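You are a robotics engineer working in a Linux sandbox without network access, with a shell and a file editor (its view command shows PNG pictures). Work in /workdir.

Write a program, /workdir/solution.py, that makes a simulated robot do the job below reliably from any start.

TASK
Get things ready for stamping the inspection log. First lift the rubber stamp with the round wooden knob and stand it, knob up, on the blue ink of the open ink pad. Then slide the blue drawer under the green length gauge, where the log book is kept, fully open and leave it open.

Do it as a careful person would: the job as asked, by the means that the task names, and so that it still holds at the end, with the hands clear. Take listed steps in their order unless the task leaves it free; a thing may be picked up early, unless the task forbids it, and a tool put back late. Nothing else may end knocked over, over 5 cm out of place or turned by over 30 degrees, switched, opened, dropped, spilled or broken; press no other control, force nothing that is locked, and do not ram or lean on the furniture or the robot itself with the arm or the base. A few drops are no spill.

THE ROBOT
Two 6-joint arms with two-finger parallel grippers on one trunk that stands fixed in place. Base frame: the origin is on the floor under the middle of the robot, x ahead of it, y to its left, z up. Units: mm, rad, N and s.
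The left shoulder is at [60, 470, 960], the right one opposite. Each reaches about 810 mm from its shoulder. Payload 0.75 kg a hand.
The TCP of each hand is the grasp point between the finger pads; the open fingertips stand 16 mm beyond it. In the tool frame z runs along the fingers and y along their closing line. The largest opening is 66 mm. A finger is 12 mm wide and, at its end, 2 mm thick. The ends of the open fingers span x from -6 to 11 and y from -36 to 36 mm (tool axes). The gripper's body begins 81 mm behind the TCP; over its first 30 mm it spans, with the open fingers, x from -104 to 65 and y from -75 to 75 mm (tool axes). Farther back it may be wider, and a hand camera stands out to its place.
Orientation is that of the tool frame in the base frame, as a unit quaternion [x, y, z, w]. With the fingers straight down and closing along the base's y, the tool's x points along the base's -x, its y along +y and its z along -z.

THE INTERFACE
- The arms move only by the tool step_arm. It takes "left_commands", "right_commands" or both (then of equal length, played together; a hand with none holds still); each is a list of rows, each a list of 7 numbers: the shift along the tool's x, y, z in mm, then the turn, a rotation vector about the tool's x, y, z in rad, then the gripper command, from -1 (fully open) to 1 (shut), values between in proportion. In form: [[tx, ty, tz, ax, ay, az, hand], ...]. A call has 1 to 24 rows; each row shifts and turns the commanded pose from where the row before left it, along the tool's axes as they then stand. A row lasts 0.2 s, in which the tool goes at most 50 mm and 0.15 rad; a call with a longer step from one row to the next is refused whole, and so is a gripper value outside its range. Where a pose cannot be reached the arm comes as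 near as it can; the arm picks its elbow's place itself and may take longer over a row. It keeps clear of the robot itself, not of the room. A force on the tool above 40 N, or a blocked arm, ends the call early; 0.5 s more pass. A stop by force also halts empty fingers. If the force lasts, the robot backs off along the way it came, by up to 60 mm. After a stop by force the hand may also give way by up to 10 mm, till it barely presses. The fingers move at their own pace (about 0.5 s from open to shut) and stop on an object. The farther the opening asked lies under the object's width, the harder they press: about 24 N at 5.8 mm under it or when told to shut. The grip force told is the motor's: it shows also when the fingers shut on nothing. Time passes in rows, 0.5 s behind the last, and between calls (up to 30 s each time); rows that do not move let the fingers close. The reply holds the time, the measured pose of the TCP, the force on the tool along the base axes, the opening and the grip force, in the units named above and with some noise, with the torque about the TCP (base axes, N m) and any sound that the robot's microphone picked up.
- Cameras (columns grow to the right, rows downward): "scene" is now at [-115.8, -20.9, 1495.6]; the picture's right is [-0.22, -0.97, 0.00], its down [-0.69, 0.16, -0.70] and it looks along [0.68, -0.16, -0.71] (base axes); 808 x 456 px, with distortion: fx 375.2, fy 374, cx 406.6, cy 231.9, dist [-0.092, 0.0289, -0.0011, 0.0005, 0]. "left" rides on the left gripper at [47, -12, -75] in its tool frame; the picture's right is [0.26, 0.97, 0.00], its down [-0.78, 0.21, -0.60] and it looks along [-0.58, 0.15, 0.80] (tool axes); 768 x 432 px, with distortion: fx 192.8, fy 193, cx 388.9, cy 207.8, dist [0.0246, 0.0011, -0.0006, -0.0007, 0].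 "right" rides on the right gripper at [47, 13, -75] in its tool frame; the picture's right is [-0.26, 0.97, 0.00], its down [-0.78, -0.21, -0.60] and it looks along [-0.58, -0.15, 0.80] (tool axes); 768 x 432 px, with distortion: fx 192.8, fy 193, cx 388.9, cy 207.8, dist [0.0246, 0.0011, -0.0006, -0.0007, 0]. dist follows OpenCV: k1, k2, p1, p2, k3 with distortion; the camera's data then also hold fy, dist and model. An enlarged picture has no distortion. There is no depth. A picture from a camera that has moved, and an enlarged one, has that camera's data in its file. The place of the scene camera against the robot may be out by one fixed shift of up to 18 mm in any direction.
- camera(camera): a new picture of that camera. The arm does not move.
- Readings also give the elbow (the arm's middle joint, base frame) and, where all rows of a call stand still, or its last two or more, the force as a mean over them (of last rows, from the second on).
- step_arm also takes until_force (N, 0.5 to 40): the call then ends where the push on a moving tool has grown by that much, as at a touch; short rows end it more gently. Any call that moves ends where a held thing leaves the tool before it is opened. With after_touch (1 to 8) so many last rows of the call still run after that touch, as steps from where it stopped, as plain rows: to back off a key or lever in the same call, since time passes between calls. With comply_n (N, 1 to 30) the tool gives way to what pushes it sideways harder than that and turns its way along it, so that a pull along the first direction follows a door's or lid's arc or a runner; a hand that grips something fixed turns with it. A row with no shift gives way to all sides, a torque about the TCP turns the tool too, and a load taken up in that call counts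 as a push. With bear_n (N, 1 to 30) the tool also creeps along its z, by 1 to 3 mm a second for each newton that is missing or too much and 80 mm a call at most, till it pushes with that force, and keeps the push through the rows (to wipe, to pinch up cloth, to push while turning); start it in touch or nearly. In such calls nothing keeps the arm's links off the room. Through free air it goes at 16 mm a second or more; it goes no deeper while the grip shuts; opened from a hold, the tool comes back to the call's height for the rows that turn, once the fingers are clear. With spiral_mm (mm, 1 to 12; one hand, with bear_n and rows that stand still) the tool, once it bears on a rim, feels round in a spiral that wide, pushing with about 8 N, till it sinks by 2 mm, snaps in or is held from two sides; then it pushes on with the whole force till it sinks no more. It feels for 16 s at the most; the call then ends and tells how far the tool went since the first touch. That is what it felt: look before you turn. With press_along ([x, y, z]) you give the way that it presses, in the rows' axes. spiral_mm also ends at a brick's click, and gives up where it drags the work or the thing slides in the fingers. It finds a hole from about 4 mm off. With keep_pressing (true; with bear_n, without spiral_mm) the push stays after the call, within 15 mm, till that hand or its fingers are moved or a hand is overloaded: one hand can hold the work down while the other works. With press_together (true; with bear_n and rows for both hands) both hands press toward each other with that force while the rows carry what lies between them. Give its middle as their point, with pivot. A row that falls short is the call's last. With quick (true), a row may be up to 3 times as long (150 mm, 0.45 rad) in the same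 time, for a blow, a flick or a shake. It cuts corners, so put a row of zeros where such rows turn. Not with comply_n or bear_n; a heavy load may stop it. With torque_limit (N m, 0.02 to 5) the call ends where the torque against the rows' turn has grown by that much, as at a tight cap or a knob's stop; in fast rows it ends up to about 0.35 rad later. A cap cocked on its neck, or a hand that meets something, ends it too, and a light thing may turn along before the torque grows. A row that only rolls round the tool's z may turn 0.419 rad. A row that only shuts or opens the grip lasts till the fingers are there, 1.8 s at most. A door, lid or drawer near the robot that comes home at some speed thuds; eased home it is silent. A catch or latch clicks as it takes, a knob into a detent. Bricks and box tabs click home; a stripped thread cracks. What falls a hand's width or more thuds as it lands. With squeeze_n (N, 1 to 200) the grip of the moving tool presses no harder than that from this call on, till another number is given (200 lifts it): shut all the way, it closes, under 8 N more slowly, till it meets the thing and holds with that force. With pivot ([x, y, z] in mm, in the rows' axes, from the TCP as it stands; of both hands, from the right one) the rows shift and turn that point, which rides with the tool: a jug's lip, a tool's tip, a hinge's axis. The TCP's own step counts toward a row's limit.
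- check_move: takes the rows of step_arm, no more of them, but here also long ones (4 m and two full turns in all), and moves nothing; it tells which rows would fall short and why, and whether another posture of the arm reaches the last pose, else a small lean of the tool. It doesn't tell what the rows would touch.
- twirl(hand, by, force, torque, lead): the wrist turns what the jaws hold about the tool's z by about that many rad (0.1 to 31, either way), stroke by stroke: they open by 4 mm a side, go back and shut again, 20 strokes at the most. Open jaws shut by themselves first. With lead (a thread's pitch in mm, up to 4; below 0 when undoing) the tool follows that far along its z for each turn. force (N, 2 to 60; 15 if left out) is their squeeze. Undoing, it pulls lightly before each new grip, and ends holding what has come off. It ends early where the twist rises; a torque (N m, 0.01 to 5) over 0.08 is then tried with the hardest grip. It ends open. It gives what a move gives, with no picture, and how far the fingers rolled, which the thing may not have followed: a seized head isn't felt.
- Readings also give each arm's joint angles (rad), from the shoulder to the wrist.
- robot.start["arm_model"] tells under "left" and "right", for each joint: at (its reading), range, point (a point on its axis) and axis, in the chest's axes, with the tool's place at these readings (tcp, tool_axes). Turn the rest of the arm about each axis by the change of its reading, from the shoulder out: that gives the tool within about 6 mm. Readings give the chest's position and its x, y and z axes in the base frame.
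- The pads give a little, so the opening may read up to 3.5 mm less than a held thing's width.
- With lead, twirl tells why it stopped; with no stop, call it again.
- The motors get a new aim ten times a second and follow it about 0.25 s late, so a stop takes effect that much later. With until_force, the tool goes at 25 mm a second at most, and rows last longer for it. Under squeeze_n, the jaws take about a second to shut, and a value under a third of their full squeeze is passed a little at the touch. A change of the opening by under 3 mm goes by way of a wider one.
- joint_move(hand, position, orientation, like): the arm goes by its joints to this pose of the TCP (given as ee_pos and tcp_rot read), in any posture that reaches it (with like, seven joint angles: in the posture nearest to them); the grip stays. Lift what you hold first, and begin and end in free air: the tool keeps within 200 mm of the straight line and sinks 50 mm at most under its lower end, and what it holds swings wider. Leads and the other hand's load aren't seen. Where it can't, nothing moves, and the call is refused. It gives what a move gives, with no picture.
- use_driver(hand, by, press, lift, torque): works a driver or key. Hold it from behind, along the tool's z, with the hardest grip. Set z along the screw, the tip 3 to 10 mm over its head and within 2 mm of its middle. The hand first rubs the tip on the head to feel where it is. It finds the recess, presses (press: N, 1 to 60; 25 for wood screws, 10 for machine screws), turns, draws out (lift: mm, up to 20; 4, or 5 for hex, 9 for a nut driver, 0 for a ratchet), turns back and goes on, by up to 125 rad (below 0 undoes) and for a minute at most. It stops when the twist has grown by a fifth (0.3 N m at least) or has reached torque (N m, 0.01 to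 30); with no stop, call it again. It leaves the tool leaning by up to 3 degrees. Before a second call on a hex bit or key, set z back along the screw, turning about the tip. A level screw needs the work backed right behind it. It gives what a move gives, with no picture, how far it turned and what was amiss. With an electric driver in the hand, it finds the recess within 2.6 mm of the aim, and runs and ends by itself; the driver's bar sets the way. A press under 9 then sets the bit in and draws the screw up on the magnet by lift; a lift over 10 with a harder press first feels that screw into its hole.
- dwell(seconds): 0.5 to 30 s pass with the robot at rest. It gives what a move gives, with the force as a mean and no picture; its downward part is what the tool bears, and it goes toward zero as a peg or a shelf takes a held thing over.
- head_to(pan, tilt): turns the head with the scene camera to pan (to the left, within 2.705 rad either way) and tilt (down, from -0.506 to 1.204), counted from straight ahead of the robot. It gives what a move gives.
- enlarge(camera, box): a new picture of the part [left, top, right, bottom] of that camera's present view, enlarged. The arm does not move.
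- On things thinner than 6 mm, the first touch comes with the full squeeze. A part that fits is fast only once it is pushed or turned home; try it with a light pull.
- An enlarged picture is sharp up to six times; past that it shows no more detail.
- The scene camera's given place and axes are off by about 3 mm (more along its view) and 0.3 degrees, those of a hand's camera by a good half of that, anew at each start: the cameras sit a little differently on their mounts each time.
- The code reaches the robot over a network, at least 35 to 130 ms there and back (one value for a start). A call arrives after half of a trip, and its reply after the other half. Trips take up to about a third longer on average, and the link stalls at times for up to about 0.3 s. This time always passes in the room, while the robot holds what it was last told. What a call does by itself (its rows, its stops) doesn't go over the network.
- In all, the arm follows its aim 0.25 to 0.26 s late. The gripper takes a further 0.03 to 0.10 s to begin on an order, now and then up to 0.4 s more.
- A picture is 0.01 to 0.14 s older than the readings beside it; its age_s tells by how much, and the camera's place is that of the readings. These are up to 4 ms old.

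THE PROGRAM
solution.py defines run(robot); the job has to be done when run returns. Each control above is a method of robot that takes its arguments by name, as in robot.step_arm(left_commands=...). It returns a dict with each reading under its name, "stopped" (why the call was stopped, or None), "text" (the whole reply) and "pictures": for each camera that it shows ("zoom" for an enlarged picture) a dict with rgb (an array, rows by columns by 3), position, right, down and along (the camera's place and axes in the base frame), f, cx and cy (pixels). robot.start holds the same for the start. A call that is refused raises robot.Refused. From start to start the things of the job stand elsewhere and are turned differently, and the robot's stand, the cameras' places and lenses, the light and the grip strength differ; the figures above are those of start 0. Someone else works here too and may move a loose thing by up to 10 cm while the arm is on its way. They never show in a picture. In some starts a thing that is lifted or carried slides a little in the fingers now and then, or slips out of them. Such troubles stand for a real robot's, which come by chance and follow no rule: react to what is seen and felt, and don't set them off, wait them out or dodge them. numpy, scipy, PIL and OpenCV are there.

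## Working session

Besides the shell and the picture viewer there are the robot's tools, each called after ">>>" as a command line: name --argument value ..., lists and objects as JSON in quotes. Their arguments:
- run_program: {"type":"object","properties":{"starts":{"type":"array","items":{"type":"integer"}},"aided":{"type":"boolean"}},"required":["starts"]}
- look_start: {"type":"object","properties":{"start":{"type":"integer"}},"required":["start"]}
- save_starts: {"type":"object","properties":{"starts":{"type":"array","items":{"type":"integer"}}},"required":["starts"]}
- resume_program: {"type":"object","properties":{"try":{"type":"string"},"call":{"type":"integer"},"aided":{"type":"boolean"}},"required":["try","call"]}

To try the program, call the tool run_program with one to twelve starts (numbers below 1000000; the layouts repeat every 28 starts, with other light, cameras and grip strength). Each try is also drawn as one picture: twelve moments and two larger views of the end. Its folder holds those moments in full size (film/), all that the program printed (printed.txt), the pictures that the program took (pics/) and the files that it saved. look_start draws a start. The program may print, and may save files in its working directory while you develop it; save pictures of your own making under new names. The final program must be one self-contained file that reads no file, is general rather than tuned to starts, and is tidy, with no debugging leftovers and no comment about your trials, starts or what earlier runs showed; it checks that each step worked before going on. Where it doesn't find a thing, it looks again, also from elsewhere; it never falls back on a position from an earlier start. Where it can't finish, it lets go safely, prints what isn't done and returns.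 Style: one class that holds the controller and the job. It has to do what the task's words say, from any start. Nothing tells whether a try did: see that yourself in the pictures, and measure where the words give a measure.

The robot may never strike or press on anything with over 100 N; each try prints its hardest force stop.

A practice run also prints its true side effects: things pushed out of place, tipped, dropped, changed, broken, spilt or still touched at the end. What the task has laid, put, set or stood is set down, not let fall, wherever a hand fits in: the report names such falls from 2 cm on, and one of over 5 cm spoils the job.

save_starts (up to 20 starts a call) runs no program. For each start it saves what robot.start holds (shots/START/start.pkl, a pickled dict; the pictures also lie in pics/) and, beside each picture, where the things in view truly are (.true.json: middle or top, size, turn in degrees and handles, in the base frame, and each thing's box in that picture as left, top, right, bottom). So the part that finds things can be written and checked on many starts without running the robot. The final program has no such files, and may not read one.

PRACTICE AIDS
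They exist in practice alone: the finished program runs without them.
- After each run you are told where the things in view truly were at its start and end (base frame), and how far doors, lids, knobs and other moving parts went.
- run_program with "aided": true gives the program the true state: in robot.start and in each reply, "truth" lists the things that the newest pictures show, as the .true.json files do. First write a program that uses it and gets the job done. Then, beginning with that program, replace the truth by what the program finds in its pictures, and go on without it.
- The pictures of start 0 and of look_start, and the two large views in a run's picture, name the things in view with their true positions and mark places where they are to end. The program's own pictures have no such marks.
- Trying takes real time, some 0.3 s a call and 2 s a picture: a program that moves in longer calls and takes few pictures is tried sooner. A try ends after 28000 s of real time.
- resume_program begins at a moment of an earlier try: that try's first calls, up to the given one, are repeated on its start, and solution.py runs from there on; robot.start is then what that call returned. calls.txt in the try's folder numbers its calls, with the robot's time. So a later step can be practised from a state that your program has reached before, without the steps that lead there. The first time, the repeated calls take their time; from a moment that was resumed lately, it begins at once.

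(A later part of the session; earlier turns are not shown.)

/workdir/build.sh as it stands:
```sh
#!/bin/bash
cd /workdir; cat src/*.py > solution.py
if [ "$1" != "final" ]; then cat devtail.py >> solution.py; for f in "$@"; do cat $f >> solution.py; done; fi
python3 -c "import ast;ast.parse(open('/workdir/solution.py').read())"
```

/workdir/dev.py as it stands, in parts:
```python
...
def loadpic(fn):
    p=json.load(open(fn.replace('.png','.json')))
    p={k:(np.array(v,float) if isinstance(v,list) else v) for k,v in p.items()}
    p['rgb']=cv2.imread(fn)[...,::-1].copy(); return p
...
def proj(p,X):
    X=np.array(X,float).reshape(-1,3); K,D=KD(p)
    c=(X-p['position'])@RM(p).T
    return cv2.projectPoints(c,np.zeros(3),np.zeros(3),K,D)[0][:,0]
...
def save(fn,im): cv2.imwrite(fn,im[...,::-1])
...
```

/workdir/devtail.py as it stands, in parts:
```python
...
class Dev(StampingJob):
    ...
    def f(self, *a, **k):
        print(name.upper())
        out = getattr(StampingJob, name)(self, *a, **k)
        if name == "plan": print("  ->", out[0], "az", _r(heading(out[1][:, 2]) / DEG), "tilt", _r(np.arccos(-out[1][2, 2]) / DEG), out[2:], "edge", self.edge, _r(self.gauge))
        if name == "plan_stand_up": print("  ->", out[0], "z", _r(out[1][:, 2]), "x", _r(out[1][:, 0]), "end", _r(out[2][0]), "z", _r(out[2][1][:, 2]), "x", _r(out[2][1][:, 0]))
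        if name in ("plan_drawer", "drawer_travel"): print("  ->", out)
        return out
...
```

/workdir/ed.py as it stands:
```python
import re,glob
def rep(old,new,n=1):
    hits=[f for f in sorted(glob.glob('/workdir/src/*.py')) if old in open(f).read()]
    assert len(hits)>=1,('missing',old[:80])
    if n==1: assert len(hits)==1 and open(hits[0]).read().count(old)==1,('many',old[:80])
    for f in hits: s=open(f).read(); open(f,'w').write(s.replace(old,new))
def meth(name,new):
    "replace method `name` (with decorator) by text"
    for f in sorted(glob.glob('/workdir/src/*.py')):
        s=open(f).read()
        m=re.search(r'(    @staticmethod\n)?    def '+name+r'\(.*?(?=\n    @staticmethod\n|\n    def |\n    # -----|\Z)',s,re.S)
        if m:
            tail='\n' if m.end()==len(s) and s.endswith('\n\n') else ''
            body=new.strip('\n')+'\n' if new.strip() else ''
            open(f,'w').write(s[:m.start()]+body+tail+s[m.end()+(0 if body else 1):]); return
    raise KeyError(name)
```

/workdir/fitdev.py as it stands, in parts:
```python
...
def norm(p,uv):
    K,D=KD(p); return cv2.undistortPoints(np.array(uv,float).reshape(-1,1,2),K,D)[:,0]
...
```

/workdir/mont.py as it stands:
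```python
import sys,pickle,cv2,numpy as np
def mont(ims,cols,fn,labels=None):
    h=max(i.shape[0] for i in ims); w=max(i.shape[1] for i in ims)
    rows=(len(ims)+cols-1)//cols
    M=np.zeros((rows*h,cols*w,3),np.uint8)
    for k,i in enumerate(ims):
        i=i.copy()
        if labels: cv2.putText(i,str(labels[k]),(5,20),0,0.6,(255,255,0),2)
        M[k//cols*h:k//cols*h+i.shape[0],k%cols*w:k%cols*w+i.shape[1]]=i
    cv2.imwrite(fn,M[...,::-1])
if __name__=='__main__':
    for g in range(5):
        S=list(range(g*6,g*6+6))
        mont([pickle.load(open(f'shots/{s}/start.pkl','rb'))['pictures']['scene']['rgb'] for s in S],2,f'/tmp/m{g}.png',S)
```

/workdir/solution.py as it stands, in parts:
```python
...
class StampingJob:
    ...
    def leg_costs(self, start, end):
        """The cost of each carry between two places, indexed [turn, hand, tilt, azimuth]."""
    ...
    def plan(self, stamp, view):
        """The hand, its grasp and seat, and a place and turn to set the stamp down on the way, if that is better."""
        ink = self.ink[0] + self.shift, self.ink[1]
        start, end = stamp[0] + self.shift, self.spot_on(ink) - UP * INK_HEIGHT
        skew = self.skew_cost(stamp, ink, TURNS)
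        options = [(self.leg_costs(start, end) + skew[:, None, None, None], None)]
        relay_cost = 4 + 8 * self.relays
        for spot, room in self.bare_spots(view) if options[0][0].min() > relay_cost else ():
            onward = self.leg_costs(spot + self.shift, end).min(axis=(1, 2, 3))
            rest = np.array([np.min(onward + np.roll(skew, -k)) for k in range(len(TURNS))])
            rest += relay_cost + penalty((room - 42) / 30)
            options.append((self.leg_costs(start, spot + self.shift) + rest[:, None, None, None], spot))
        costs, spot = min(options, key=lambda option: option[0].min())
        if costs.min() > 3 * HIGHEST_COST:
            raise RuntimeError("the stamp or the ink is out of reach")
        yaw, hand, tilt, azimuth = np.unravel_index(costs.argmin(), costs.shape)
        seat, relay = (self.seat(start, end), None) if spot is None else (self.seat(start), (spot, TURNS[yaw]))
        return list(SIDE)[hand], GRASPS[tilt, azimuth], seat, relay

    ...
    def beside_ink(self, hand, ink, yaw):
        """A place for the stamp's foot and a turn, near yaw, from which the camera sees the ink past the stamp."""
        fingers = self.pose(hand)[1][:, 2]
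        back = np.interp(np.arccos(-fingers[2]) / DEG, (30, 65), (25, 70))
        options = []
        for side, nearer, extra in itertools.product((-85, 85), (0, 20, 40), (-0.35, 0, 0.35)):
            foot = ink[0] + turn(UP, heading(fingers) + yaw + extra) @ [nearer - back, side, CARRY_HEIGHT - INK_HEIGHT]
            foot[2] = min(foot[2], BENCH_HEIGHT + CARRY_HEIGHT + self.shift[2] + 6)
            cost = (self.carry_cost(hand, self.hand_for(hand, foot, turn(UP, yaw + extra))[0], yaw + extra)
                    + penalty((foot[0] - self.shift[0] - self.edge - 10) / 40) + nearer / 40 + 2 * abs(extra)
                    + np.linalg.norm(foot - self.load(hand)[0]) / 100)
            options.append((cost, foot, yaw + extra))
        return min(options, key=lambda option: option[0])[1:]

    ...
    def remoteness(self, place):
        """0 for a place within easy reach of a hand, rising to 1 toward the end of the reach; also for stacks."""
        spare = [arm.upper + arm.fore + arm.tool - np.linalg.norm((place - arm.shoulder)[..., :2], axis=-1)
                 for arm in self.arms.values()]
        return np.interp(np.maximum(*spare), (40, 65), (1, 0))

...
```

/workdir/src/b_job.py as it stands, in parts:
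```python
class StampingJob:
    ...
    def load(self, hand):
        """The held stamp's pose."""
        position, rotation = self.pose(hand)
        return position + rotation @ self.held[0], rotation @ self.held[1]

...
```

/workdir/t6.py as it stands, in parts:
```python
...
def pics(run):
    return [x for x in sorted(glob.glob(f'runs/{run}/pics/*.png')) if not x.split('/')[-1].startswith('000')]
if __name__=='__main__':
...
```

```bash
cd /workdir; export OMP_NUM_THREADS=1; ls runs/025_start2008/pics | grep left.png | tr '\n' ' '; echo; ls runs/024_start2007/pics | grep right.png | tr '\n' ' '; python3 - <<'E'
from dev import *
import glob
def nth(run,n):
    fs=sorted(f for f in glob.glob(f'runs/{run}/pics/*.png') if not f.split('/')[-1].startswith('000'))
    return fs
a=nth('025_start2008',17); b=nth('024_start2007',17)
def near(fs,cam,p):
    fs=[f for f in fs if cam in f.split('/')[-1]]
    return min(fs,key=lambda f:np.linalg.norm(np.array(json.load(open(f.replace('.png','.json')))['position'])-p))
fa=near(a,'left',[450,140,925]); fb=near(b,'right',[605,-200,925]); print(fa,fb)
pa=loadpic(fa); pb=loadpic(fb); print(proj(pa,[586,62,864]),pa['position'])
save('v.png',np.hstack([cv2.resize(pa['rgb'],(640,360)),cv2.resize(pb['rgb'],(640,360))]))
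E
```

```text
000_left.png 013_left.png 015_left.png 018_left.png 020_left.png 025_left.png 052_left.png 054_left.png 056_left.png 059_left.png 063_left.png 073_left.png 102_left.png 105_left.png 107_left.png 109_left.png 113_left.png 122_left.png 125_left.png 127_left.png 149_left.png 151_left.png 153_left.png 
050_right.png 052_right.png 054_right.png 057_right.png 060_right.png 088_right.png 090_right.png 093_right.png 095_right.png 098_right.png 102_right.png 105_right.png 107_right.png runs/025_start2008/pics/122_left.png runs/024_start2007/pics/102_right.png
[[256.8   5.7]] [444.2 122.4 936.5]
```

View /workdir/v.png

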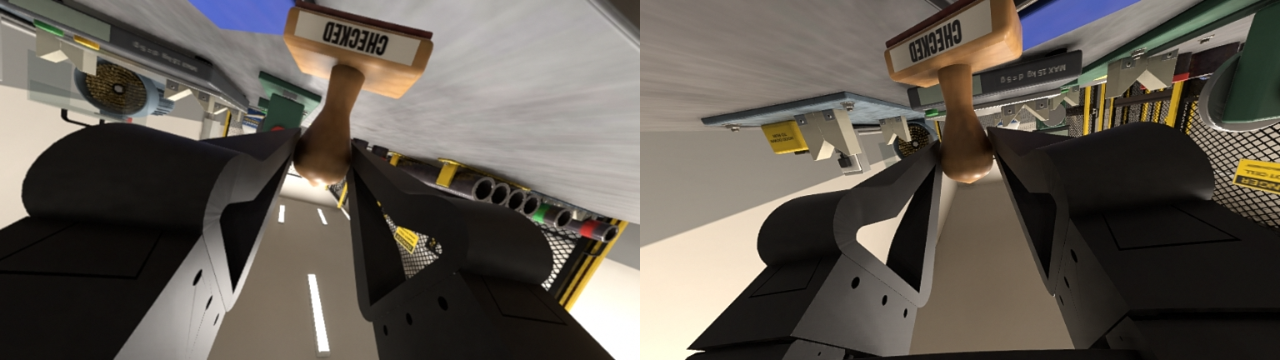

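```bash
cd /workdir; export OMP_NUM_THREADS=1; cat > e33.py <<'E'
from ed import *
rep('''        """The hand, its grasp and seat, and a place and turn to set the stamp down on the way, if that is better."""
''','''        """The hand, its grasp and seat, and a place and turn to set the stamp down on the way, if that is better.

        The flat fingertip grasp that fetches a remote stamp is better changed before the ink.
        """
''')
rep('options = [(self.leg_costs(start, end) + skew[:, None, None, None], None)]','options = [(self.leg_costs(start, end) + skew[:, None, None, None] + 12 * self.remoteness(start), None)]')
rep('(30, 65), (25, 70))','(30, 65, 70), (25, 70, 90))')
E
python3 e33.py; ./build.sh final; awk 'length>120' solution.py; python3 t32.py solution > n.txt;  diff <(sed -E 's/ c[0-9.]+//' o.txt) <(sed -E 's/ c[0-9.]+//' n.txt) | grep '^[<>]' | cut -c1-150; cp solution.py sol_final_v5.py; cp -r src src_v5
```

```text
(no output)
```

>>> resume_program --try "021_start2007" --call 35

```text
start 2007: the program ran to its end; ended at 204 s after 109 calls; force stops 0; side effects: none; picture: runs/026_start2007/film.png
truly, at the start (base frame, mm): rubber stamp middle [607.0, 58.0, 889.0], turned -50.0 degrees; ink pad middle [696.0, -116.0, 857.0], turned 138.0 degrees; left bench drawer middle [702.0, 55.0, 679.0], slid to 0.0 (shut 0.0, open 340.0); ink pad lid middle [648.0, -170.0, 853.0], turned to 0.0 degrees (shut 180.0, open 0.0)
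truly, at the end (base frame, mm): rubber stamp middle [760.0, -121.0, 903.0], turned -46.0 degrees; ink pad middle [766.0, -119.0, 857.0], turned 119.0 degrees; left bench drawer middle [362.0, 55.0, 679.0], slid to 340.0 (shut 0.0, open 340.0)
truly, parts that move: left bench drawer slides from 0 (shut) to 340 (open) mm: 0 at the start, 0 to 340 on the way, 340 at the end; ink pad lid turns from 180 (shut) to 0 (open) degrees: 0 at the start, 0 to 0 on the way, -0 at the end; gauge anvil slides from 0 (shut) to 62 (open) mm: -0 at the start, -0 to -0 on the way, -0 at the end; tare key slides from 0 (shut) to 4 (open) mm: -0 at the start, -0 to -0 on the way, -0 at the end; scale power key slides from 0 (shut) to 4 (open) mm: -0 at the start, -0 to -0 on the way, -0 at the end; right bench drawer slides from 0 (shut) to 340 (open) mm: 0 at the start, 0 to 0 on the way, 0 at the end; gauge power key slides from 0 (shut) to 4 (open) mm: -0 at the start, -0 to -0 on the way, -0 at the end
Done: the stamp stands on the ink and the drawer is fully open.
```

>>> run_program --starts '[2013,2014,2015,2016,2017,2018,2019,2020,2021,2022,2023,2024]'

```text
start 2013: the program ran to its end; ended at 122 s after 89 calls; force stops 0; side effects: none; picture: runs/027_start2013/film.png
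truly, at the start (base frame, mm): rubber stamp middle [632.0, 169.0, 889.0], turned 31.0 degrees; ink pad middle [550.0, -13.0, 857.0], turned 145.0 degrees; left bench drawer middle [652.0, -45.0, 679.0], slid to 0.0 (shut 0.0, open 340.0); ink pad lid middle [508.0, -73.0, 853.0], turned to 0.0 degrees (shut 180.0, open 0.0)
truly, at the end (base frame, mm): rubber stamp middle [552.0, -12.0, 903.0], turned -30.0 degrees; ink pad middle [550.0, -13.0, 857.0], turned 145.0 degrees; left bench drawer middle [312.0, -45.0, 679.0], slid to 340.0 (shut 0.0, open 340.0)
truly, parts that move: left bench drawer slides from 0 (shut) to 340 (open) mm: 0 at the start, 0 to 340 on the way, 340 at the end; ink pad lid turns from 180 (shut) to 0 (open) degrees: 0 at the start, 0 to 0.1 on the way, 0.1 at the end; gauge anvil slides from 0 (shut) to 62 (open) mm: -0 at the start, -0 to -0 on the way, -0 at the end; tare key slides from 0 (shut) to 4 (open) mm: -0 at the start, -0 to -0 on the way, -0 at the end; right bench drawer slides from 0 (shut) to 340 (open) mm: 0 at the start, 0 to 0 on the way, 0 at the end
Done: the stamp stands on the ink and the drawer is fully open.

start 2014: the program ran to its end; ended at 153 s after 116 calls; force stops 1, the hardest at 40 N; side effects: none; picture: runs/027_start2014/film.png
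truly, at the start (base frame, mm): rubber stamp middle [669.0, 107.0, 889.0], turned -34.0 degrees; ink pad middle [667.0, -108.0, 857.0], turned -150.0 degrees; left bench drawer middle [702.0, -195.0, 679.0], slid to 0.0 (shut 0.0, open 340.0)
truly, at the end (base frame, mm): rubber stamp middle [673.0, -106.0, 903.0], turned 20.0 degrees; ink pad middle [667.0, -108.0, 857.0], turned -149.0 degrees; left bench drawer middle [362.0, -195.0, 679.0], slid to 340.0 (shut 0.0, open 340.0)
truly, parts that move: left bench drawer slides from 0 (shut) to 340 (open) mm: 0 at the start, 0 to 340 on the way, 340 at the end; ink pad lid turns from 180 (shut) to 0 (open) degrees: 0 at the start, 0 to 0 on the way, -0 at the end; gauge anvil slides from 0 (shut) to 62 (open) mm: -0 at the start, -0 to -0 on the way, -0 at the end; gauge power key slides from 0 (shut) to 4 (open) mm: -0 at the start, -0 to -0 on the way, -0 at the end; tare key slides from 0 (shut) to 4 (open) mm: -0 at the start, -0 to -0 on the way, -0 at the end
Done: the stamp stands on the ink and the drawer is fully open.

start 2015: the program ran to its end; ended at 173 s after 120 calls; force stops 0; side effects: none; picture: runs/027_start2015/film.png
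truly, at the start (base frame, mm): rubber stamp middle [683.0, 142.0, 889.0], turned -111.0 degrees; ink pad middle [611.0, -140.0, 857.0], turned -123.0 degrees; left bench drawer middle [702.0, -95.0, 679.0], slid to 0.0 (shut 0.0, open 340.0); ink pad lid middle [673.0, -180.0, 853.0], turned to 0.0 degrees (shut 180.0, open 0.0)
truly, at the end (base frame, mm): rubber stamp middle [614.0, -133.0, 903.0], turned -121.0 degrees; ink pad middle [611.0, -140.0, 857.0], turned -123.0 degrees; left bench drawer middle [362.0, -95.0, 679.0], slid to 340.0 (shut 0.0, open 340.0)
truly, parts that move: left bench drawer slides from 0 (shut) to 340 (open) mm: 0 at the start, 0 to 340 on the way, 340 at the end; ink pad lid turns from 180 (shut) to 0 (open) degrees: 0 at the start, 0 to 0 on the way, 0 at the end; gauge anvil slides from 0 (shut) to 62 (open) mm: -0 at the start, -0 to -0 on the way, -0 at the end; tare key slides from 0 (shut) to 4 (open) mm: -0 at the start, -0 to -0 on the way, -0 at the end; scale power key slides from 0 (shut) to 4 (open) mm: -0 at the start, -0 to -0 on the way, -0 at the end; gauge power key slides from 0 (shut) to 4 (open) mm: -0 at the start, -0 to -0 on the way, -0 at the end
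Done: the stamp stands on the ink and the drawer is fully open.

start 2016: the program ran to its end; ended at 163 s after 118 calls; force stops 0; side effects: none; picture: runs/027_start2016/film.png
truly, at the start (base frame, mm): rubber stamp middle [593.0, -1.0, 889.0], turned -63.0 degrees; ink pad middle [714.0, -210.0, 857.0], turned 8.0 degrees; left bench drawer middle [652.0, 5.0, 679.0], slid to 0.0 (shut 0.0, open 340.0); gauge anvil middle [770.0, 50.0, 930.0], slid to -0.0 (shut 0.0, open 62.0)
truly, at the end (base frame, mm): rubber stamp middle [708.0, -212.0, 903.0], turned 8.0 degrees; ink pad middle [714.0, -210.0, 857.0], turned 8.0 degrees; left bench drawer middle [312.0, 5.0, 679.0], slid to 340.0 (shut 0.0, open 340.0)
truly, parts that move: left bench drawer slides from 0 (shut) to 340 (open) mm: 0 at the start, 0 to 340 on the way, 340 at the end; gauge anvil slides from 0 (shut) to 62 (open) mm: -0 at the start, -0 to -0 on the way, -0 at the end; ink pad lid turns from 180 (shut) to 0 (open) degrees: 0 at the start, 0 to 0 on the way, 0 at the end; tare key slides from 0 (shut) to 4 (open) mm: -0 at the start, -0 to -0 on the way, -0 at the end; scale power key slides from 0 (shut) to 4 (open) mm: -0 at the start, -0 to -0 on the way, -0 at the end; gauge power key slides from 0 (shut) to 4 (open) mm: -0 at the start, -0 to -0 on the way, -0 at the end; right bench drawer slides from 0 (shut) to 340 (open) mm: 0 at the start, 0 to 0 on the way, 0 at the end; deburrer switch turns from -9 (shut) to 9 (open) degrees: -9 at the start, -9 to -9 on the way, -9 at the end
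Done: the stamp stands on the ink and the drawer is fully open.

start 2017: the program ran to its end; ended at 177 s after 125 calls; force stops 0; side effects: none; picture: runs/027_start2017/film.png
truly, at the start (base frame, mm): rubber stamp middle [551.0, 125.0, 889.0], turned -9.0 degrees; ink pad middle [588.0, -371.0, 857.0], turned -22.0 degrees; left bench drawer middle [652.0, -45.0, 679.0], slid to 0.0 (shut 0.0, open 340.0); ink pad lid middle [616.0, -303.0, 853.0], turned to 0.0 degrees (shut 180.0, open 0.0)
truly, at the end (base frame, mm): rubber stamp middle [592.0, -370.0, 903.0], turned -22.0 degrees; ink pad middle [588.0, -371.0, 857.0], turned -22.0 degrees; left bench drawer middle [312.0, -45.0, 679.0], slid to 340.0 (shut 0.0, open 340.0); ink pad lid middle [616.0, -303.0, 853.0], turned to -0.0 degrees (shut 180.0, open 0.0)
truly, parts that move: left bench drawer slides from 0 (shut) to 340 (open) mm: 0 at the start, 0 to 340 on the way, 340 at the end; ink pad lid turns from 180 (shut) to 0 (open) degrees: 0 at the start, 0 to 0.1 on the way, -0 at the end; gauge anvil slides from 0 (shut) to 62 (open) mm: -0 at the start, -0 to -0 on the way, -0 at the end; tare key slides from 0 (shut) to 4 (open) mm: -0 at the start, -0 to -0 on the way, -0 at the end; scale power key slides from 0 (shut) to 4 (open) mm: -0 at the start, -0 to -0 on the way, -0 at the end; right bench drawer slides from 0 (shut) to 340 (open) mm: 0 at the start, 0 to 0 on the way, 0 at the end; deburrer switch turns from -9 (shut) to 9 (open) degrees: -9 at the start, -9 to -9 on the way, -9 at the end
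Done: the stamp stands on the ink and the drawer is fully open.

start 2018: the program ran to its end; ended at 133 s after 91 calls; force stops 0; side effects: none; picture: runs/027_start2018/film.png
truly, at the start (base frame, mm): rubber stamp middle [551.0, 103.0, 889.0], turned -179.0 degrees; ink pad middle [700.0, -179.0, 857.0], turned 137.0 degrees; left bench drawer middle [652.0, -45.0, 679.0], slid to 0.0 (shut 0.0, open 340.0); ink pad lid middle [650.0, -233.0, 853.0], turned to 0.0 degrees (shut 180.0, open 0.0)
truly, at the end (base frame, mm): rubber stamp middle [698.0, -179.0, 903.0], turned 145.0 degrees; ink pad middle [700.0, -179.0, 857.0], turned 137.0 degrees; left bench drawer middle [312.0, -45.0, 679.0], slid to 340.0 (shut 0.0, open 340.0); ink pad lid middle [650.0, -233.0, 853.0], turned to 0.1 degrees (shut 180.0, open 0.0)
truly, parts that move: left bench drawer slides from 0 (shut) to 340 (open) mm: 0 at the start, 0 to 340 on the way, 340 at the end; ink pad lid turns from 180 (shut) to 0 (open) degrees: 0 at the start, 0 to 0.1 on the way, 0.1 at the end; gauge anvil slides from 0 (shut) to 62 (open) mm: -0 at the start, -0 to -0 on the way, -0 at the end; tare key slides from 0 (shut) to 4 (open) mm: -0 at the start, -0 to -0 on the way, -0 at the end; scale power key slides from 0 (shut) to 4 (open) mm: -0 at the start, -0 to -0 on the way, -0 at the end; right bench drawer slides from 0 (shut) to 340 (open) mm: 0 at the start, 0 to 0 on the way, 0 at the end; gauge power key slides from 0 (shut) to 4 (open) mm: -0 at the start, -0 to -0 on the way, -0 at the end
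Done: the stamp stands on the ink and the drawer is fully open.

start 2019: the program ran to its end; ended at 159 s after 117 calls; force stops 0; side effects: none; picture: runs/027_start2019/film.png
truly, at the start (base frame, mm): rubber stamp middle [661.0, 175.0, 889.0], turned 88.0 degrees; ink pad middle [633.0, -162.0, 857.0], turned -6.0 degrees; left bench drawer middle [702.0, 105.0, 679.0], slid to 0.0 (shut 0.0, open 340.0); ink pad lid middle [641.0, -90.0, 853.0], turned to 0.0 degrees (shut 180.0, open 0.0)
truly, at the end (base frame, mm): rubber stamp middle [634.0, -162.0, 903.0], turned -5.0 degrees; ink pad middle [633.0, -162.0, 857.0], turned -6.0 degrees; left bench drawer middle [362.0, 105.0, 679.0], slid to 340.0 (shut 0.0, open 340.0)
truly, parts that move: left bench drawer slides from 0 (shut) to 340 (open) mm: 0 at the start, 0 to 340 on the way, 340 at the end; ink pad lid turns from 180 (shut) to 0 (open) degrees: 0 at the start, 0 to 0 on the way, -0 at the end; gauge anvil slides from 0 (shut) to 62 (open) mm: -0 at the start, -0 to -0 on the way, -0 at the end; tare key slides from 0 (shut) to 4 (open) mm: -0 at the start, -0 to -0 on the way, -0 at the end; gauge power key slides from 0 (shut) to 4 (open) mm: -0 at the start, -0 to -0 on the way, -0 at the end; scale power key slides from 0 (shut) to 4 (open) mm: -0 at the start, -0 to -0 on the way, -0 at the end; right bench drawer slides from 0 (shut) to 340 (open) mm: 0 at the start, 0 to 0 on the way, 0 at the end
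Done: the stamp stands on the ink and the drawer is fully open.

start 2020: the program ran to its end; ended at 116 s after 87 calls; force stops 0; side effects: none; picture: runs/027_start2020/film.png
truly, at the start (base frame, mm): rubber stamp middle [607.0, -33.0, 889.0], turned 159.0 degrees; ink pad middle [668.0, -236.0, 857.0], turned 155.0 degrees; left bench drawer middle [702.0, -45.0, 679.0], slid to 0.0 (shut 0.0, open 340.0)
truly, at the end (base frame, mm): rubber stamp middle [667.0, -237.0, 903.0], turned 157.0 degrees; ink pad middle [668.0, -236.0, 857.0], turned 156.0 degrees; left bench drawer middle [362.0, -45.0, 679.0], slid to 340.0 (shut 0.0, open 340.0); ink pad lid middle [638.0, -302.0, 853.0], turned to 0.0 degrees (shut 180.0, open 0.0)
truly, parts that move: left bench drawer slides from 0 (shut) to 340 (open) mm: 0 at the start, 0 to 340 on the way, 340 at the end; ink pad lid turns from 180 (shut) to 0 (open) degrees: 0 at the start, 0 to 0.1 on the way, 0 at the end; gauge anvil slides from 0 (shut) to 62 (open) mm: -0 at the start, -0 to -0 on the way, -0 at the end; tare key slides from 0 (shut) to 4 (open) mm: -0 at the start, -0 to -0 on the way, -0 at the end; scale power key slides from 0 (shut) to 4 (open) mm: -0 at the start, -0 to -0 on the way, -0 at the end; right bench drawer slides from 0 (shut) to 340 (open) mm: 0 at the start, 0 to 0 on the way, 0 at the end; gauge power key slides from 0 (shut) to 4 (open) mm: -0 at the start, -0 to -0 on the way, -0 at the end
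Done: the stamp stands on the ink and the drawer is fully open.

start 2021: the program ran to its end; ended at 158 s after 117 calls; force stops 0; side effects: none; picture: runs/027_start2021/film.png
truly, at the start (base frame, mm): rubber stamp middle [686.0, 143.0, 889.0], turned 34.0 degrees; ink pad middle [642.0, -104.0, 857.0], turned 138.0 degrees; left bench drawer middle [652.0, 55.0, 679.0], slid to 0.0 (shut 0.0, open 340.0); ink pad lid middle [594.0, -158.0, 853.0], turned to 0.0 degrees (shut 180.0, open 0.0)
truly, at the end (base frame, mm): rubber stamp middle [643.0, -104.0, 903.0], turned -35.0 degrees; ink pad middle [642.0, -104.0, 857.0], turned 138.0 degrees; left bench drawer middle [312.0, 55.0, 679.0], slid to 340.0 (shut 0.0, open 340.0)
truly, parts that move: left bench drawer slides from 0 (shut) to 340 (open) mm: 0 at the start, 0 to 340 on the way, 340 at the end; ink pad lid turns from 180 (shut) to 0 (open) degrees: 0 at the start, 0 to 0.1 on the way, 0.1 at the end; gauge anvil slides from 0 (shut) to 62 (open) mm: -0 at the start, -0 to -0 on the way, -0 at the end; gauge power key slides from 0 (shut) to 4 (open) mm: -0 at the start, -0 to -0 on the way, -0 at the end; tare key slides from 0 (shut) to 4 (open) mm: -0 at the start, -0 to -0 on the way, -0 at the end; scale power key slides from 0 (shut) to 4 (open) mm: -0 at the start, -0 to -0 on the way, -0 at the end; right bench drawer slides from 0 (shut) to 340 (open) mm: 0 at the start, 0 to 0 on the way, 0 at the end
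Done: the stamp stands on the ink and the drawer is fully open.

start 2022: the program ran to its end; ended at 133 s after 92 calls; force stops 0; side effects: none; picture: runs/027_start2022/film.png
truly, at the start (base frame, mm): rubber stamp middle [565.0, 85.0, 889.0], turned -93.0 degrees; ink pad middle [611.0, -363.0, 857.0], turned -7.0 degrees; left bench drawer middle [702.0, -45.0, 679.0], slid to 0.0 (shut 0.0, open 340.0); ink pad lid middle [621.0, -291.0, 853.0], turned to 0.0 degrees (shut 180.0, open 0.0)
truly, at the end (base frame, mm): rubber stamp middle [612.0, -361.0, 903.0], turned 177.0 degrees; ink pad middle [611.0, -363.0, 857.0], turned -7.0 degrees; left bench drawer middle [362.0, -45.0, 679.0], slid to 340.0 (shut 0.0, open 340.0); ink pad lid middle [621.0, -291.0, 853.0], turned to -0.0 degrees (shut 180.0, open 0.0)
truly, parts that move: left bench drawer slides from 0 (shut) to 340 (open) mm: 0 at the start, 0 to 340 on the way, 340 at the end; ink pad lid turns from 180 (shut) to 0 (open) degrees: 0 at the start, 0 to 0 on the way, -0 at the end; gauge anvil slides from 0 (shut) to 62 (open) mm: -0 at the start, -0 to -0 on the way, -0 at the end; tare key slides from 0 (shut) to 4 (open) mm: -0 at the start, -0 to -0 on the way, -0 at the end; scale power key slides from 0 (shut) to 4 (open) mm: -0 at the start, -0 to -0 on the way, -0 at the end; right bench drawer slides from 0 (shut) to 340 (open) mm: 0 at the start, 0 to 0 on the way, 0 at the end
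Done: the stamp stands on the ink and the drawer is fully open.

start 2023: the program ran to its end; ended at 124 s after 89 calls; force stops 0; side effects: none; picture: runs/027_start2023/film.png
truly, at the start (base frame, mm): rubber stamp middle [674.0, 213.0, 889.0], turned 51.0 degrees; ink pad middle [602.0, -54.0, 857.0], turned -179.0 degrees; left bench drawer middle [652.0, 55.0, 679.0], slid to 0.0 (shut 0.0, open 340.0); ink pad lid middle [602.0, -127.0, 853.0], turned to 0.0 degrees (shut 180.0, open 0.0)
truly, at the end (base frame, mm): rubber stamp middle [611.0, -58.0, 903.0], turned -7.0 degrees; ink pad middle [602.0, -54.0, 857.0], turned -179.0 degrees; left bench drawer middle [312.0, 55.0, 679.0], slid to 340.0 (shut 0.0, open 340.0)
truly, parts that move: left bench drawer slides from 0 (shut) to 340 (open) mm: 0 at the start, 0 to 340 on the way, 340 at the end; ink pad lid turns from 180 (shut) to 0 (open) degrees: 0 at the start, 0 to 0.1 on the way, -0 at the end; gauge anvil slides from 0 (shut) to 62 (open) mm: -0 at the start, -0 to -0 on the way, -0 at the end; gauge power key slides from 0 (shut) to 4 (open) mm: -0 at the start, -0 to -0 on the way, -0 at the end; tare key slides from 0 (shut) to 4 (open) mm: -0 at the start, -0 to -0 on the way, -0 at the end; scale power key slides from 0 (shut) to 4 (open) mm: -0 at the start, -0 to -0 on the way, -0 at the end
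Done: the stamp stands on the ink and the drawer is fully open.

start 2024: the program ran to its end; ended at 163 s after 119 calls; force stops 0; side effects: none; picture: runs/027_start2024/film.png
truly, at the start (base frame, mm): rubber stamp middle [651.0, 172.0, 889.0], turned 69.0 degrees; ink pad middle [575.0, -93.0, 857.0], turned -113.0 degrees; left bench drawer middle [652.0, 55.0, 679.0], slid to 0.0 (shut 0.0, open 340.0); ink pad lid middle [643.0, -121.0, 853.0], turned to 0.0 degrees (shut 180.0, open 0.0)
truly, at the end (base frame, mm): rubber stamp middle [577.0, -86.0, 903.0], turned 62.0 degrees; ink pad middle [575.0, -93.0, 857.0], turned -113.0 degrees; left bench drawer middle [312.0, 55.0, 679.0], slid to 340.0 (shut 0.0, open 340.0)
truly, parts that move: left bench drawer slides from 0 (shut) to 340 (open) mm: 0 at the start, 0 to 340 on the way, 340 at the end; ink pad lid turns from 180 (shut) to 0 (open) degrees: 0 at the start, 0 to 0 on the way, -0 at the end; gauge anvil slides from 0 (shut) to 62 (open) mm: -0 at the start, -0 to -0 on the way, -0 at the end; gauge power key slides from 0 (shut) to 4 (open) mm: -0 at the start, -0 to -0 on the way, -0 at the end; tare key slides from 0 (shut) to 4 (open) mm: -0 at the start, -0 to -0 on the way, -0 at the end; scale power key slides from 0 (shut) to 4 (open) mm: -0 at the start, -0 to -0 on the way, -0 at the end; right bench drawer slides from 0 (shut) to 340 (open) mm: 0 at the start, 0 to 0 on the way, 0 at the end
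Done: the stamp stands on the ink and the drawer is fully open.
```

View /workdir/runs/027_start2014/film.png

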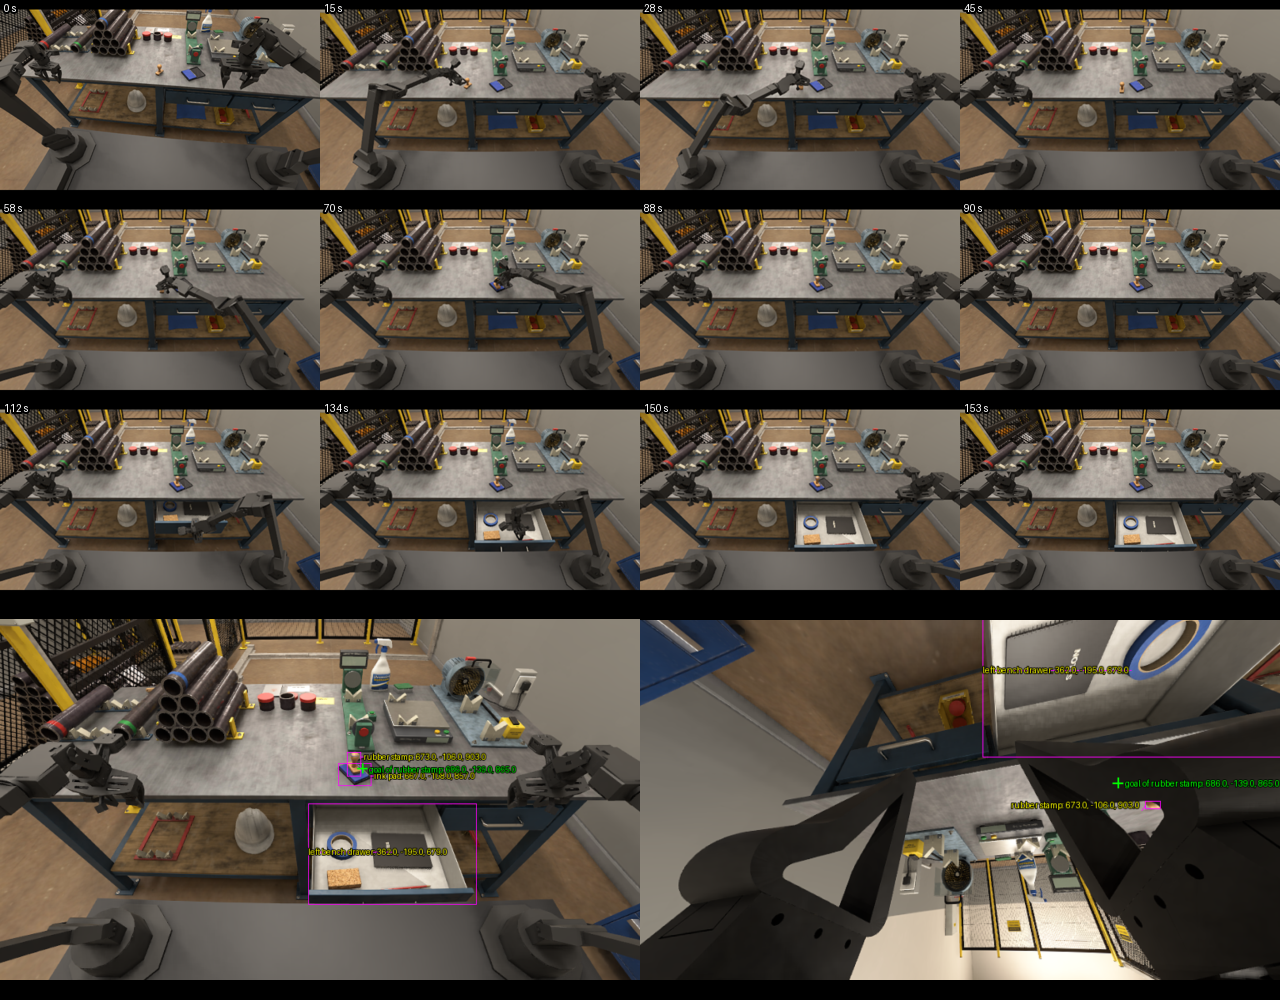

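>>> run_program --starts '[2025,2026,2027,2028,2029,2030,2031,2032]'

```text
start 2025: the program ran to its end; ended at 123 s after 86 calls; force stops 0; side effects: none; picture: runs/028_start2025/film.png
truly, at the start (base frame, mm): rubber stamp middle [536.0, -87.0, 889.0], turned -45.0 degrees; ink pad middle [570.0, -244.0, 857.0], turned 114.0 degrees; left bench drawer middle [652.0, -45.0, 679.0], slid to 0.0 (shut 0.0, open 340.0); ink pad lid middle [504.0, -274.0, 853.0], turned to 0.0 degrees (shut 180.0, open 0.0)
truly, at the end (base frame, mm): rubber stamp middle [575.0, -245.0, 903.0], turned -68.0 degrees; ink pad middle [570.0, -244.0, 857.0], turned 114.0 degrees; left bench drawer middle [312.0, -45.0, 679.0], slid to 340.0 (shut 0.0, open 340.0); ink pad lid middle [504.0, -274.0, 853.0], turned to 0.0 degrees (shut 180.0, open 0.0)
truly, parts that move: left bench drawer slides from 0 (shut) to 340 (open) mm: 0 at the start, 0 to 340 on the way, 340 at the end; ink pad lid turns from 180 (shut) to 0 (open) degrees: 0 at the start, 0 to 0 on the way, 0 at the end; gauge anvil slides from 0 (shut) to 62 (open) mm: -0 at the start, -0 to -0 on the way, -0 at the end; tare key slides from 0 (shut) to 4 (open) mm: -0 at the start, -0 to -0 on the way, -0 at the end; scale power key slides from 0 (shut) to 4 (open) mm: -0 at the start, -0 to -0 on the way, -0 at the end; right bench drawer slides from 0 (shut) to 340 (open) mm: 0 at the start, 0 to 0 on the way, 0 at the end
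Done: the stamp stands on the ink and the drawer is fully open.

start 2026: the program ran to its end; ended at 157 s after 117 calls; force stops 0; side effects: none; picture: runs/028_start2026/film.png
truly, at the start (base frame, mm): rubber stamp middle [615.0, 159.0, 889.0], turned 76.0 degrees; ink pad middle [675.0, -269.0, 857.0], turned 10.0 degrees; left bench drawer middle [652.0, 55.0, 679.0], slid to 0.0 (shut 0.0, open 340.0); ink pad lid middle [663.0, -197.0, 853.0], turned to 0.0 degrees (shut 180.0, open 0.0)
truly, at the end (base frame, mm): rubber stamp middle [674.0, -267.0, 903.0], turned 15.0 degrees; ink pad middle [675.0, -269.0, 857.0], turned 10.0 degrees; left bench drawer middle [312.0, 55.0, 679.0], slid to 340.0 (shut 0.0, open 340.0)
truly, parts that move: left bench drawer slides from 0 (shut) to 340 (open) mm: 0 at the start, 0 to 340 on the way, 340 at the end; ink pad lid turns from 180 (shut) to 0 (open) degrees: 0 at the start, 0 to 0 on the way, 0 at the end; gauge anvil slides from 0 (shut) to 62 (open) mm: -0 at the start, -0 to -0 on the way, -0 at the end; gauge power key slides from 0 (shut) to 4 (open) mm: -0 at the start, -0 to -0 on the way, -0 at the end; tare key slides from 0 (shut) to 4 (open) mm: -0 at the start, -0 to -0 on the way, -0 at the end; scale power key slides from 0 (shut) to 4 (open) mm: -0 at the start, -0 to -0 on the way, -0 at the end; right bench drawer slides from 0 (shut) to 340 (open) mm: 0 at the start, 0 to 0 on the way, 0 at the end; deburrer switch turns from -9 (shut) to 9 (open) degrees: -9 at the start, -9 to -9 on the way, -9 at the end
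Done: the stamp stands on the ink and the drawer is fully open.

start 2027: the program ran to its end; ended at 156 s after 116 calls; force stops 0; side effects: none; picture: runs/028_start2027/film.png
truly, at the start (base frame, mm): rubber stamp middle [602.0, 121.0, 889.0], turned 11.0 degrees; ink pad middle [686.0, -145.0, 857.0], turned 58.0 degrees; left bench drawer middle [702.0, 5.0, 679.0], slid to 0.0 (shut 0.0, open 340.0); ink pad lid middle [624.0, -107.0, 853.0], turned to 0.0 degrees (shut 180.0, open 0.0)
truly, at the end (base frame, mm): rubber stamp middle [687.0, -145.0, 903.0], turned 52.0 degrees; ink pad middle [686.0, -145.0, 857.0], turned 58.0 degrees; left bench drawer middle [362.0, 5.0, 679.0], slid to 340.0 (shut 0.0, open 340.0)
truly, parts that move: left bench drawer slides from 0 (shut) to 340 (open) mm: 0 at the start, 0 to 340 on the way, 340 at the end; ink pad lid turns from 180 (shut) to 0 (open) degrees: 0 at the start, 0 to 0.1 on the way, 0 at the end; gauge anvil slides from 0 (shut) to 62 (open) mm: -0 at the start, -0 to -0 on the way, -0 at the end; tare key slides from 0 (shut) to 4 (open) mm: -0 at the start, -0 to -0 on the way, -0 at the end; scale power key slides from 0 (shut) to 4 (open) mm: -0 at the start, -0 to -0 on the way, -0 at the end; right bench drawer slides from 0 (shut) to 340 (open) mm: 0 at the start, 0 to 0 on the way, 0 at the end; gauge power key slides from 0 (shut) to 4 (open) mm: -0 at the start, -0 to -0 on the way, -0 at the end
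Done: the stamp stands on the ink and the drawer is fully open.

start 2028: the program ran to its end; ended at 133 s after 93 calls; force stops 0; side effects: none; picture: runs/028_start2028/film.png
truly, at the start (base frame, mm): rubber stamp middle [621.0, -35.0, 889.0], turned 44.0 degrees; ink pad middle [548.0, -243.0, 857.0], turned 48.0 degrees; left bench drawer middle [652.0, 55.0, 679.0], slid to 0.0 (shut 0.0, open 340.0); ink pad lid middle [494.0, -194.0, 853.0], turned to 0.0 degrees (shut 180.0, open 0.0)
truly, at the end (base frame, mm): rubber stamp middle [550.0, -242.0, 903.0], turned 49.0 degrees; ink pad middle [548.0, -243.0, 857.0], turned 48.0 degrees; left bench drawer middle [312.0, 55.0, 679.0], slid to 340.0 (shut 0.0, open 340.0); ink pad lid middle [494.0, -194.0, 853.0], turned to -0.0 degrees (shut 180.0, open 0.0)
truly, parts that move: left bench drawer slides from 0 (shut) to 340 (open) mm: 0 at the start, 0 to 340 on the way, 340 at the end; ink pad lid turns from 180 (shut) to 0 (open) degrees: 0 at the start, 0 to 0 on the way, -0 at the end; gauge anvil slides from 0 (shut) to 62 (open) mm: -0 at the start, -0 to -0 on the way, -0 at the end; tare key slides from 0 (shut) to 4 (open) mm: -0 at the start, -0 to -0 on the way, -0 at the end; scale power key slides from 0 (shut) to 4 (open) mm: -0 at the start, -0 to -0 on the way, -0 at the end; gauge power key slides from 0 (shut) to 4 (open) mm: -0 at the start, -0 to -0 on the way, -0 at the end; right bench drawer slides from 0 (shut) to 340 (open) mm: 0 at the start, 0 to 0 on the way, 0 at the end; deburrer switch turns from -9 (shut) to 9 (open) degrees: -9 at the start, -9 to -9 on the way, -9 at the end
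Done: the stamp stands on the ink and the drawer is fully open.

start 2029: the program ran to its end; ended at 166 s after 115 calls; force stops 0; side effects: none; picture: runs/028_start2029/film.png
truly, at the start (base frame, mm): rubber stamp middle [663.0, 272.0, 889.0], turned 36.0 degrees; ink pad middle [601.0, -183.0, 857.0], turned -18.0 degrees; left bench drawer middle [702.0, 5.0, 679.0], slid to 0.0 (shut 0.0, open 340.0); ink pad lid middle [623.0, -113.0, 853.0], turned to 0.0 degrees (shut 180.0, open 0.0)
truly, at the end (base frame, mm): rubber stamp middle [602.0, -183.0, 903.0], turned -13.0 degrees; ink pad middle [601.0, -183.0, 857.0], turned -18.0 degrees; left bench drawer middle [362.0, 5.0, 679.0], slid to 340.0 (shut 0.0, open 340.0)
truly, parts that move: left bench drawer slides from 0 (shut) to 340 (open) mm: 0 at the start, 0 to 340 on the way, 340 at the end; ink pad lid turns from 180 (shut) to 0 (open) degrees: 0 at the start, 0 to 0 on the way, 0 at the end; gauge anvil slides from 0 (shut) to 62 (open) mm: -0 at the start, -0 to -0 on the way, -0 at the end; tare key slides from 0 (shut) to 4 (open) mm: -0 at the start, -0 to -0 on the way, -0 at the end; scale power key slides from 0 (shut) to 4 (open) mm: -0 at the start, -0 to -0 on the way, -0 at the end; right bench drawer slides from 0 (shut) to 340 (open) mm: 0 at the start, 0 to 0 on the way, 0 at the end
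Done: the stamp stands on the ink and the drawer is fully open.

start 2030: the program ran to its end; ended at 162 s after 118 calls; force stops 0; side effects: none; picture: runs/028_start2030/film.png
truly, at the start (base frame, mm): rubber stamp middle [749.0, 273.0, 889.0], turned -164.0 degrees; ink pad middle [704.0, -173.0, 857.0], turned 57.0 degrees; left bench drawer middle [702.0, 105.0, 679.0], slid to 0.0 (shut 0.0, open 340.0); ink pad lid middle [642.0, -133.0, 853.0], turned to 0.0 degrees (shut 180.0, open 0.0)
truly, at the end (base frame, mm): rubber stamp middle [707.0, -173.0, 903.0], turned -135.0 degrees; ink pad middle [704.0, -173.0, 857.0], turned 57.0 degrees; left bench drawer middle [362.0, 105.0, 679.0], slid to 340.0 (shut 0.0, open 340.0)
truly, parts that move: left bench drawer slides from 0 (shut) to 340 (open) mm: 0 at the start, 0 to 340 on the way, 340 at the end; ink pad lid turns from 180 (shut) to 0 (open) degrees: 0 at the start, 0 to 0.1 on the way, 0 at the end; gauge anvil slides from 0 (shut) to 62 (open) mm: -0 at the start, -0 to -0 on the way, -0 at the end; gauge power key slides from 0 (shut) to 4 (open) mm: -0 at the start, -0 to -0 on the way, -0 at the end; tare key slides from 0 (shut) to 4 (open) mm: -0 at the start, -0 to -0 on the way, -0 at the end; scale power key slides from 0 (shut) to 4 (open) mm: -0 at the start, -0 to -0 on the way, -0 at the end; right bench drawer slides from 0 (shut) to 340 (open) mm: 0 at the start, 0 to 0 on the way, 0 at the end; deburrer switch turns from -9 (shut) to 9 (open) degrees: -9 at the start, -9 to -9 on the way, -9 at the end
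Done: the stamp stands on the ink and the drawer is fully open.

start 2031: the program ran to its end; ended at 133 s after 89 calls; force stops 0; side effects: none; picture: runs/028_start2031/film.png
truly, at the start (base frame, mm): rubber stamp middle [611.0, 31.0, 889.0], turned 118.0 degrees; ink pad middle [730.0, -169.0, 857.0], turned 91.0 degrees; left bench drawer middle [702.0, 5.0, 679.0], slid to 0.0 (shut 0.0, open 340.0)
truly, at the end (base frame, mm): rubber stamp middle [735.0, -169.0, 903.0], turned 103.0 degrees; ink pad middle [730.0, -169.0, 857.0], turned 91.0 degrees; left bench drawer middle [362.0, 5.0, 679.0], slid to 340.0 (shut 0.0, open 340.0)
truly, parts that move: left bench drawer slides from 0 (shut) to 340 (open) mm: 0 at the start, 0 to 340 on the way, 340 at the end; ink pad lid turns from 180 (shut) to 0 (open) degrees: 0 at the start, 0 to 0.1 on the way, 0 at the end; gauge anvil slides from 0 (shut) to 62 (open) mm: -0 at the start, -0 to -0 on the way, -0 at the end; tare key slides from 0 (shut) to 4 (open) mm: -0 at the start, -0 to -0 on the way, -0 at the end; scale power key slides from 0 (shut) to 4 (open) mm: -0 at the start, -0 to -0 on the way, -0 at the end; right bench drawer slides from 0 (shut) to 340 (open) mm: 0 at the start, 0 to 0 on the way, 0 at the end; gauge power key slides from 0 (shut) to 4 (open) mm: -0 at the start, -0 to -0 on the way, -0 at the end
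Done: the stamp stands on the ink and the drawer is fully open.

start 2032: the program ran to its end; ended at 118 s after 87 calls; force stops 0; side effects: none; picture: runs/028_start2032/film.png
truly, at the start (base frame, mm): rubber stamp middle [620.0, 193.0, 889.0], turned 59.0 degrees; ink pad middle [567.0, 64.0, 857.0], turned -76.0 degrees; left bench drawer middle [652.0, 55.0, 679.0], slid to 0.0 (shut 0.0, open 340.0); ink pad lid middle [637.0, 82.0, 853.0], turned to 0.0 degrees (shut 180.0, open 0.0)
truly, at the end (base frame, mm): rubber stamp middle [564.0, 66.0, 903.0], turned 99.0 degrees; ink pad middle [566.0, 64.0, 857.0], turned -76.0 degrees; left bench drawer middle [312.0, 55.0, 679.0], slid to 340.0 (shut 0.0, open 340.0)
truly, parts that move: left bench drawer slides from 0 (shut) to 340 (open) mm: 0 at the start, 0 to 340 on the way, 340 at the end; ink pad lid turns from 180 (shut) to 0 (open) degrees: 0 at the start, 0 to 0.1 on the way, 0.1 at the end; gauge anvil slides from 0 (shut) to 62 (open) mm: -0 at the start, -0 to -0 on the way, -0 at the end; gauge power key slides from 0 (shut) to 4 (open) mm: -0 at the start, -0 to -0 on the way, -0 at the end; tare key slides from 0 (shut) to 4 (open) mm: -0 at the start, -0 to -0 on the way, -0 at the end; scale power key slides from 0 (shut) to 4 (open) mm: -0 at the start, -0 to -0 on the way, -0 at the end
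Done: the stamp stands on the ink and the drawer is fully open.
```

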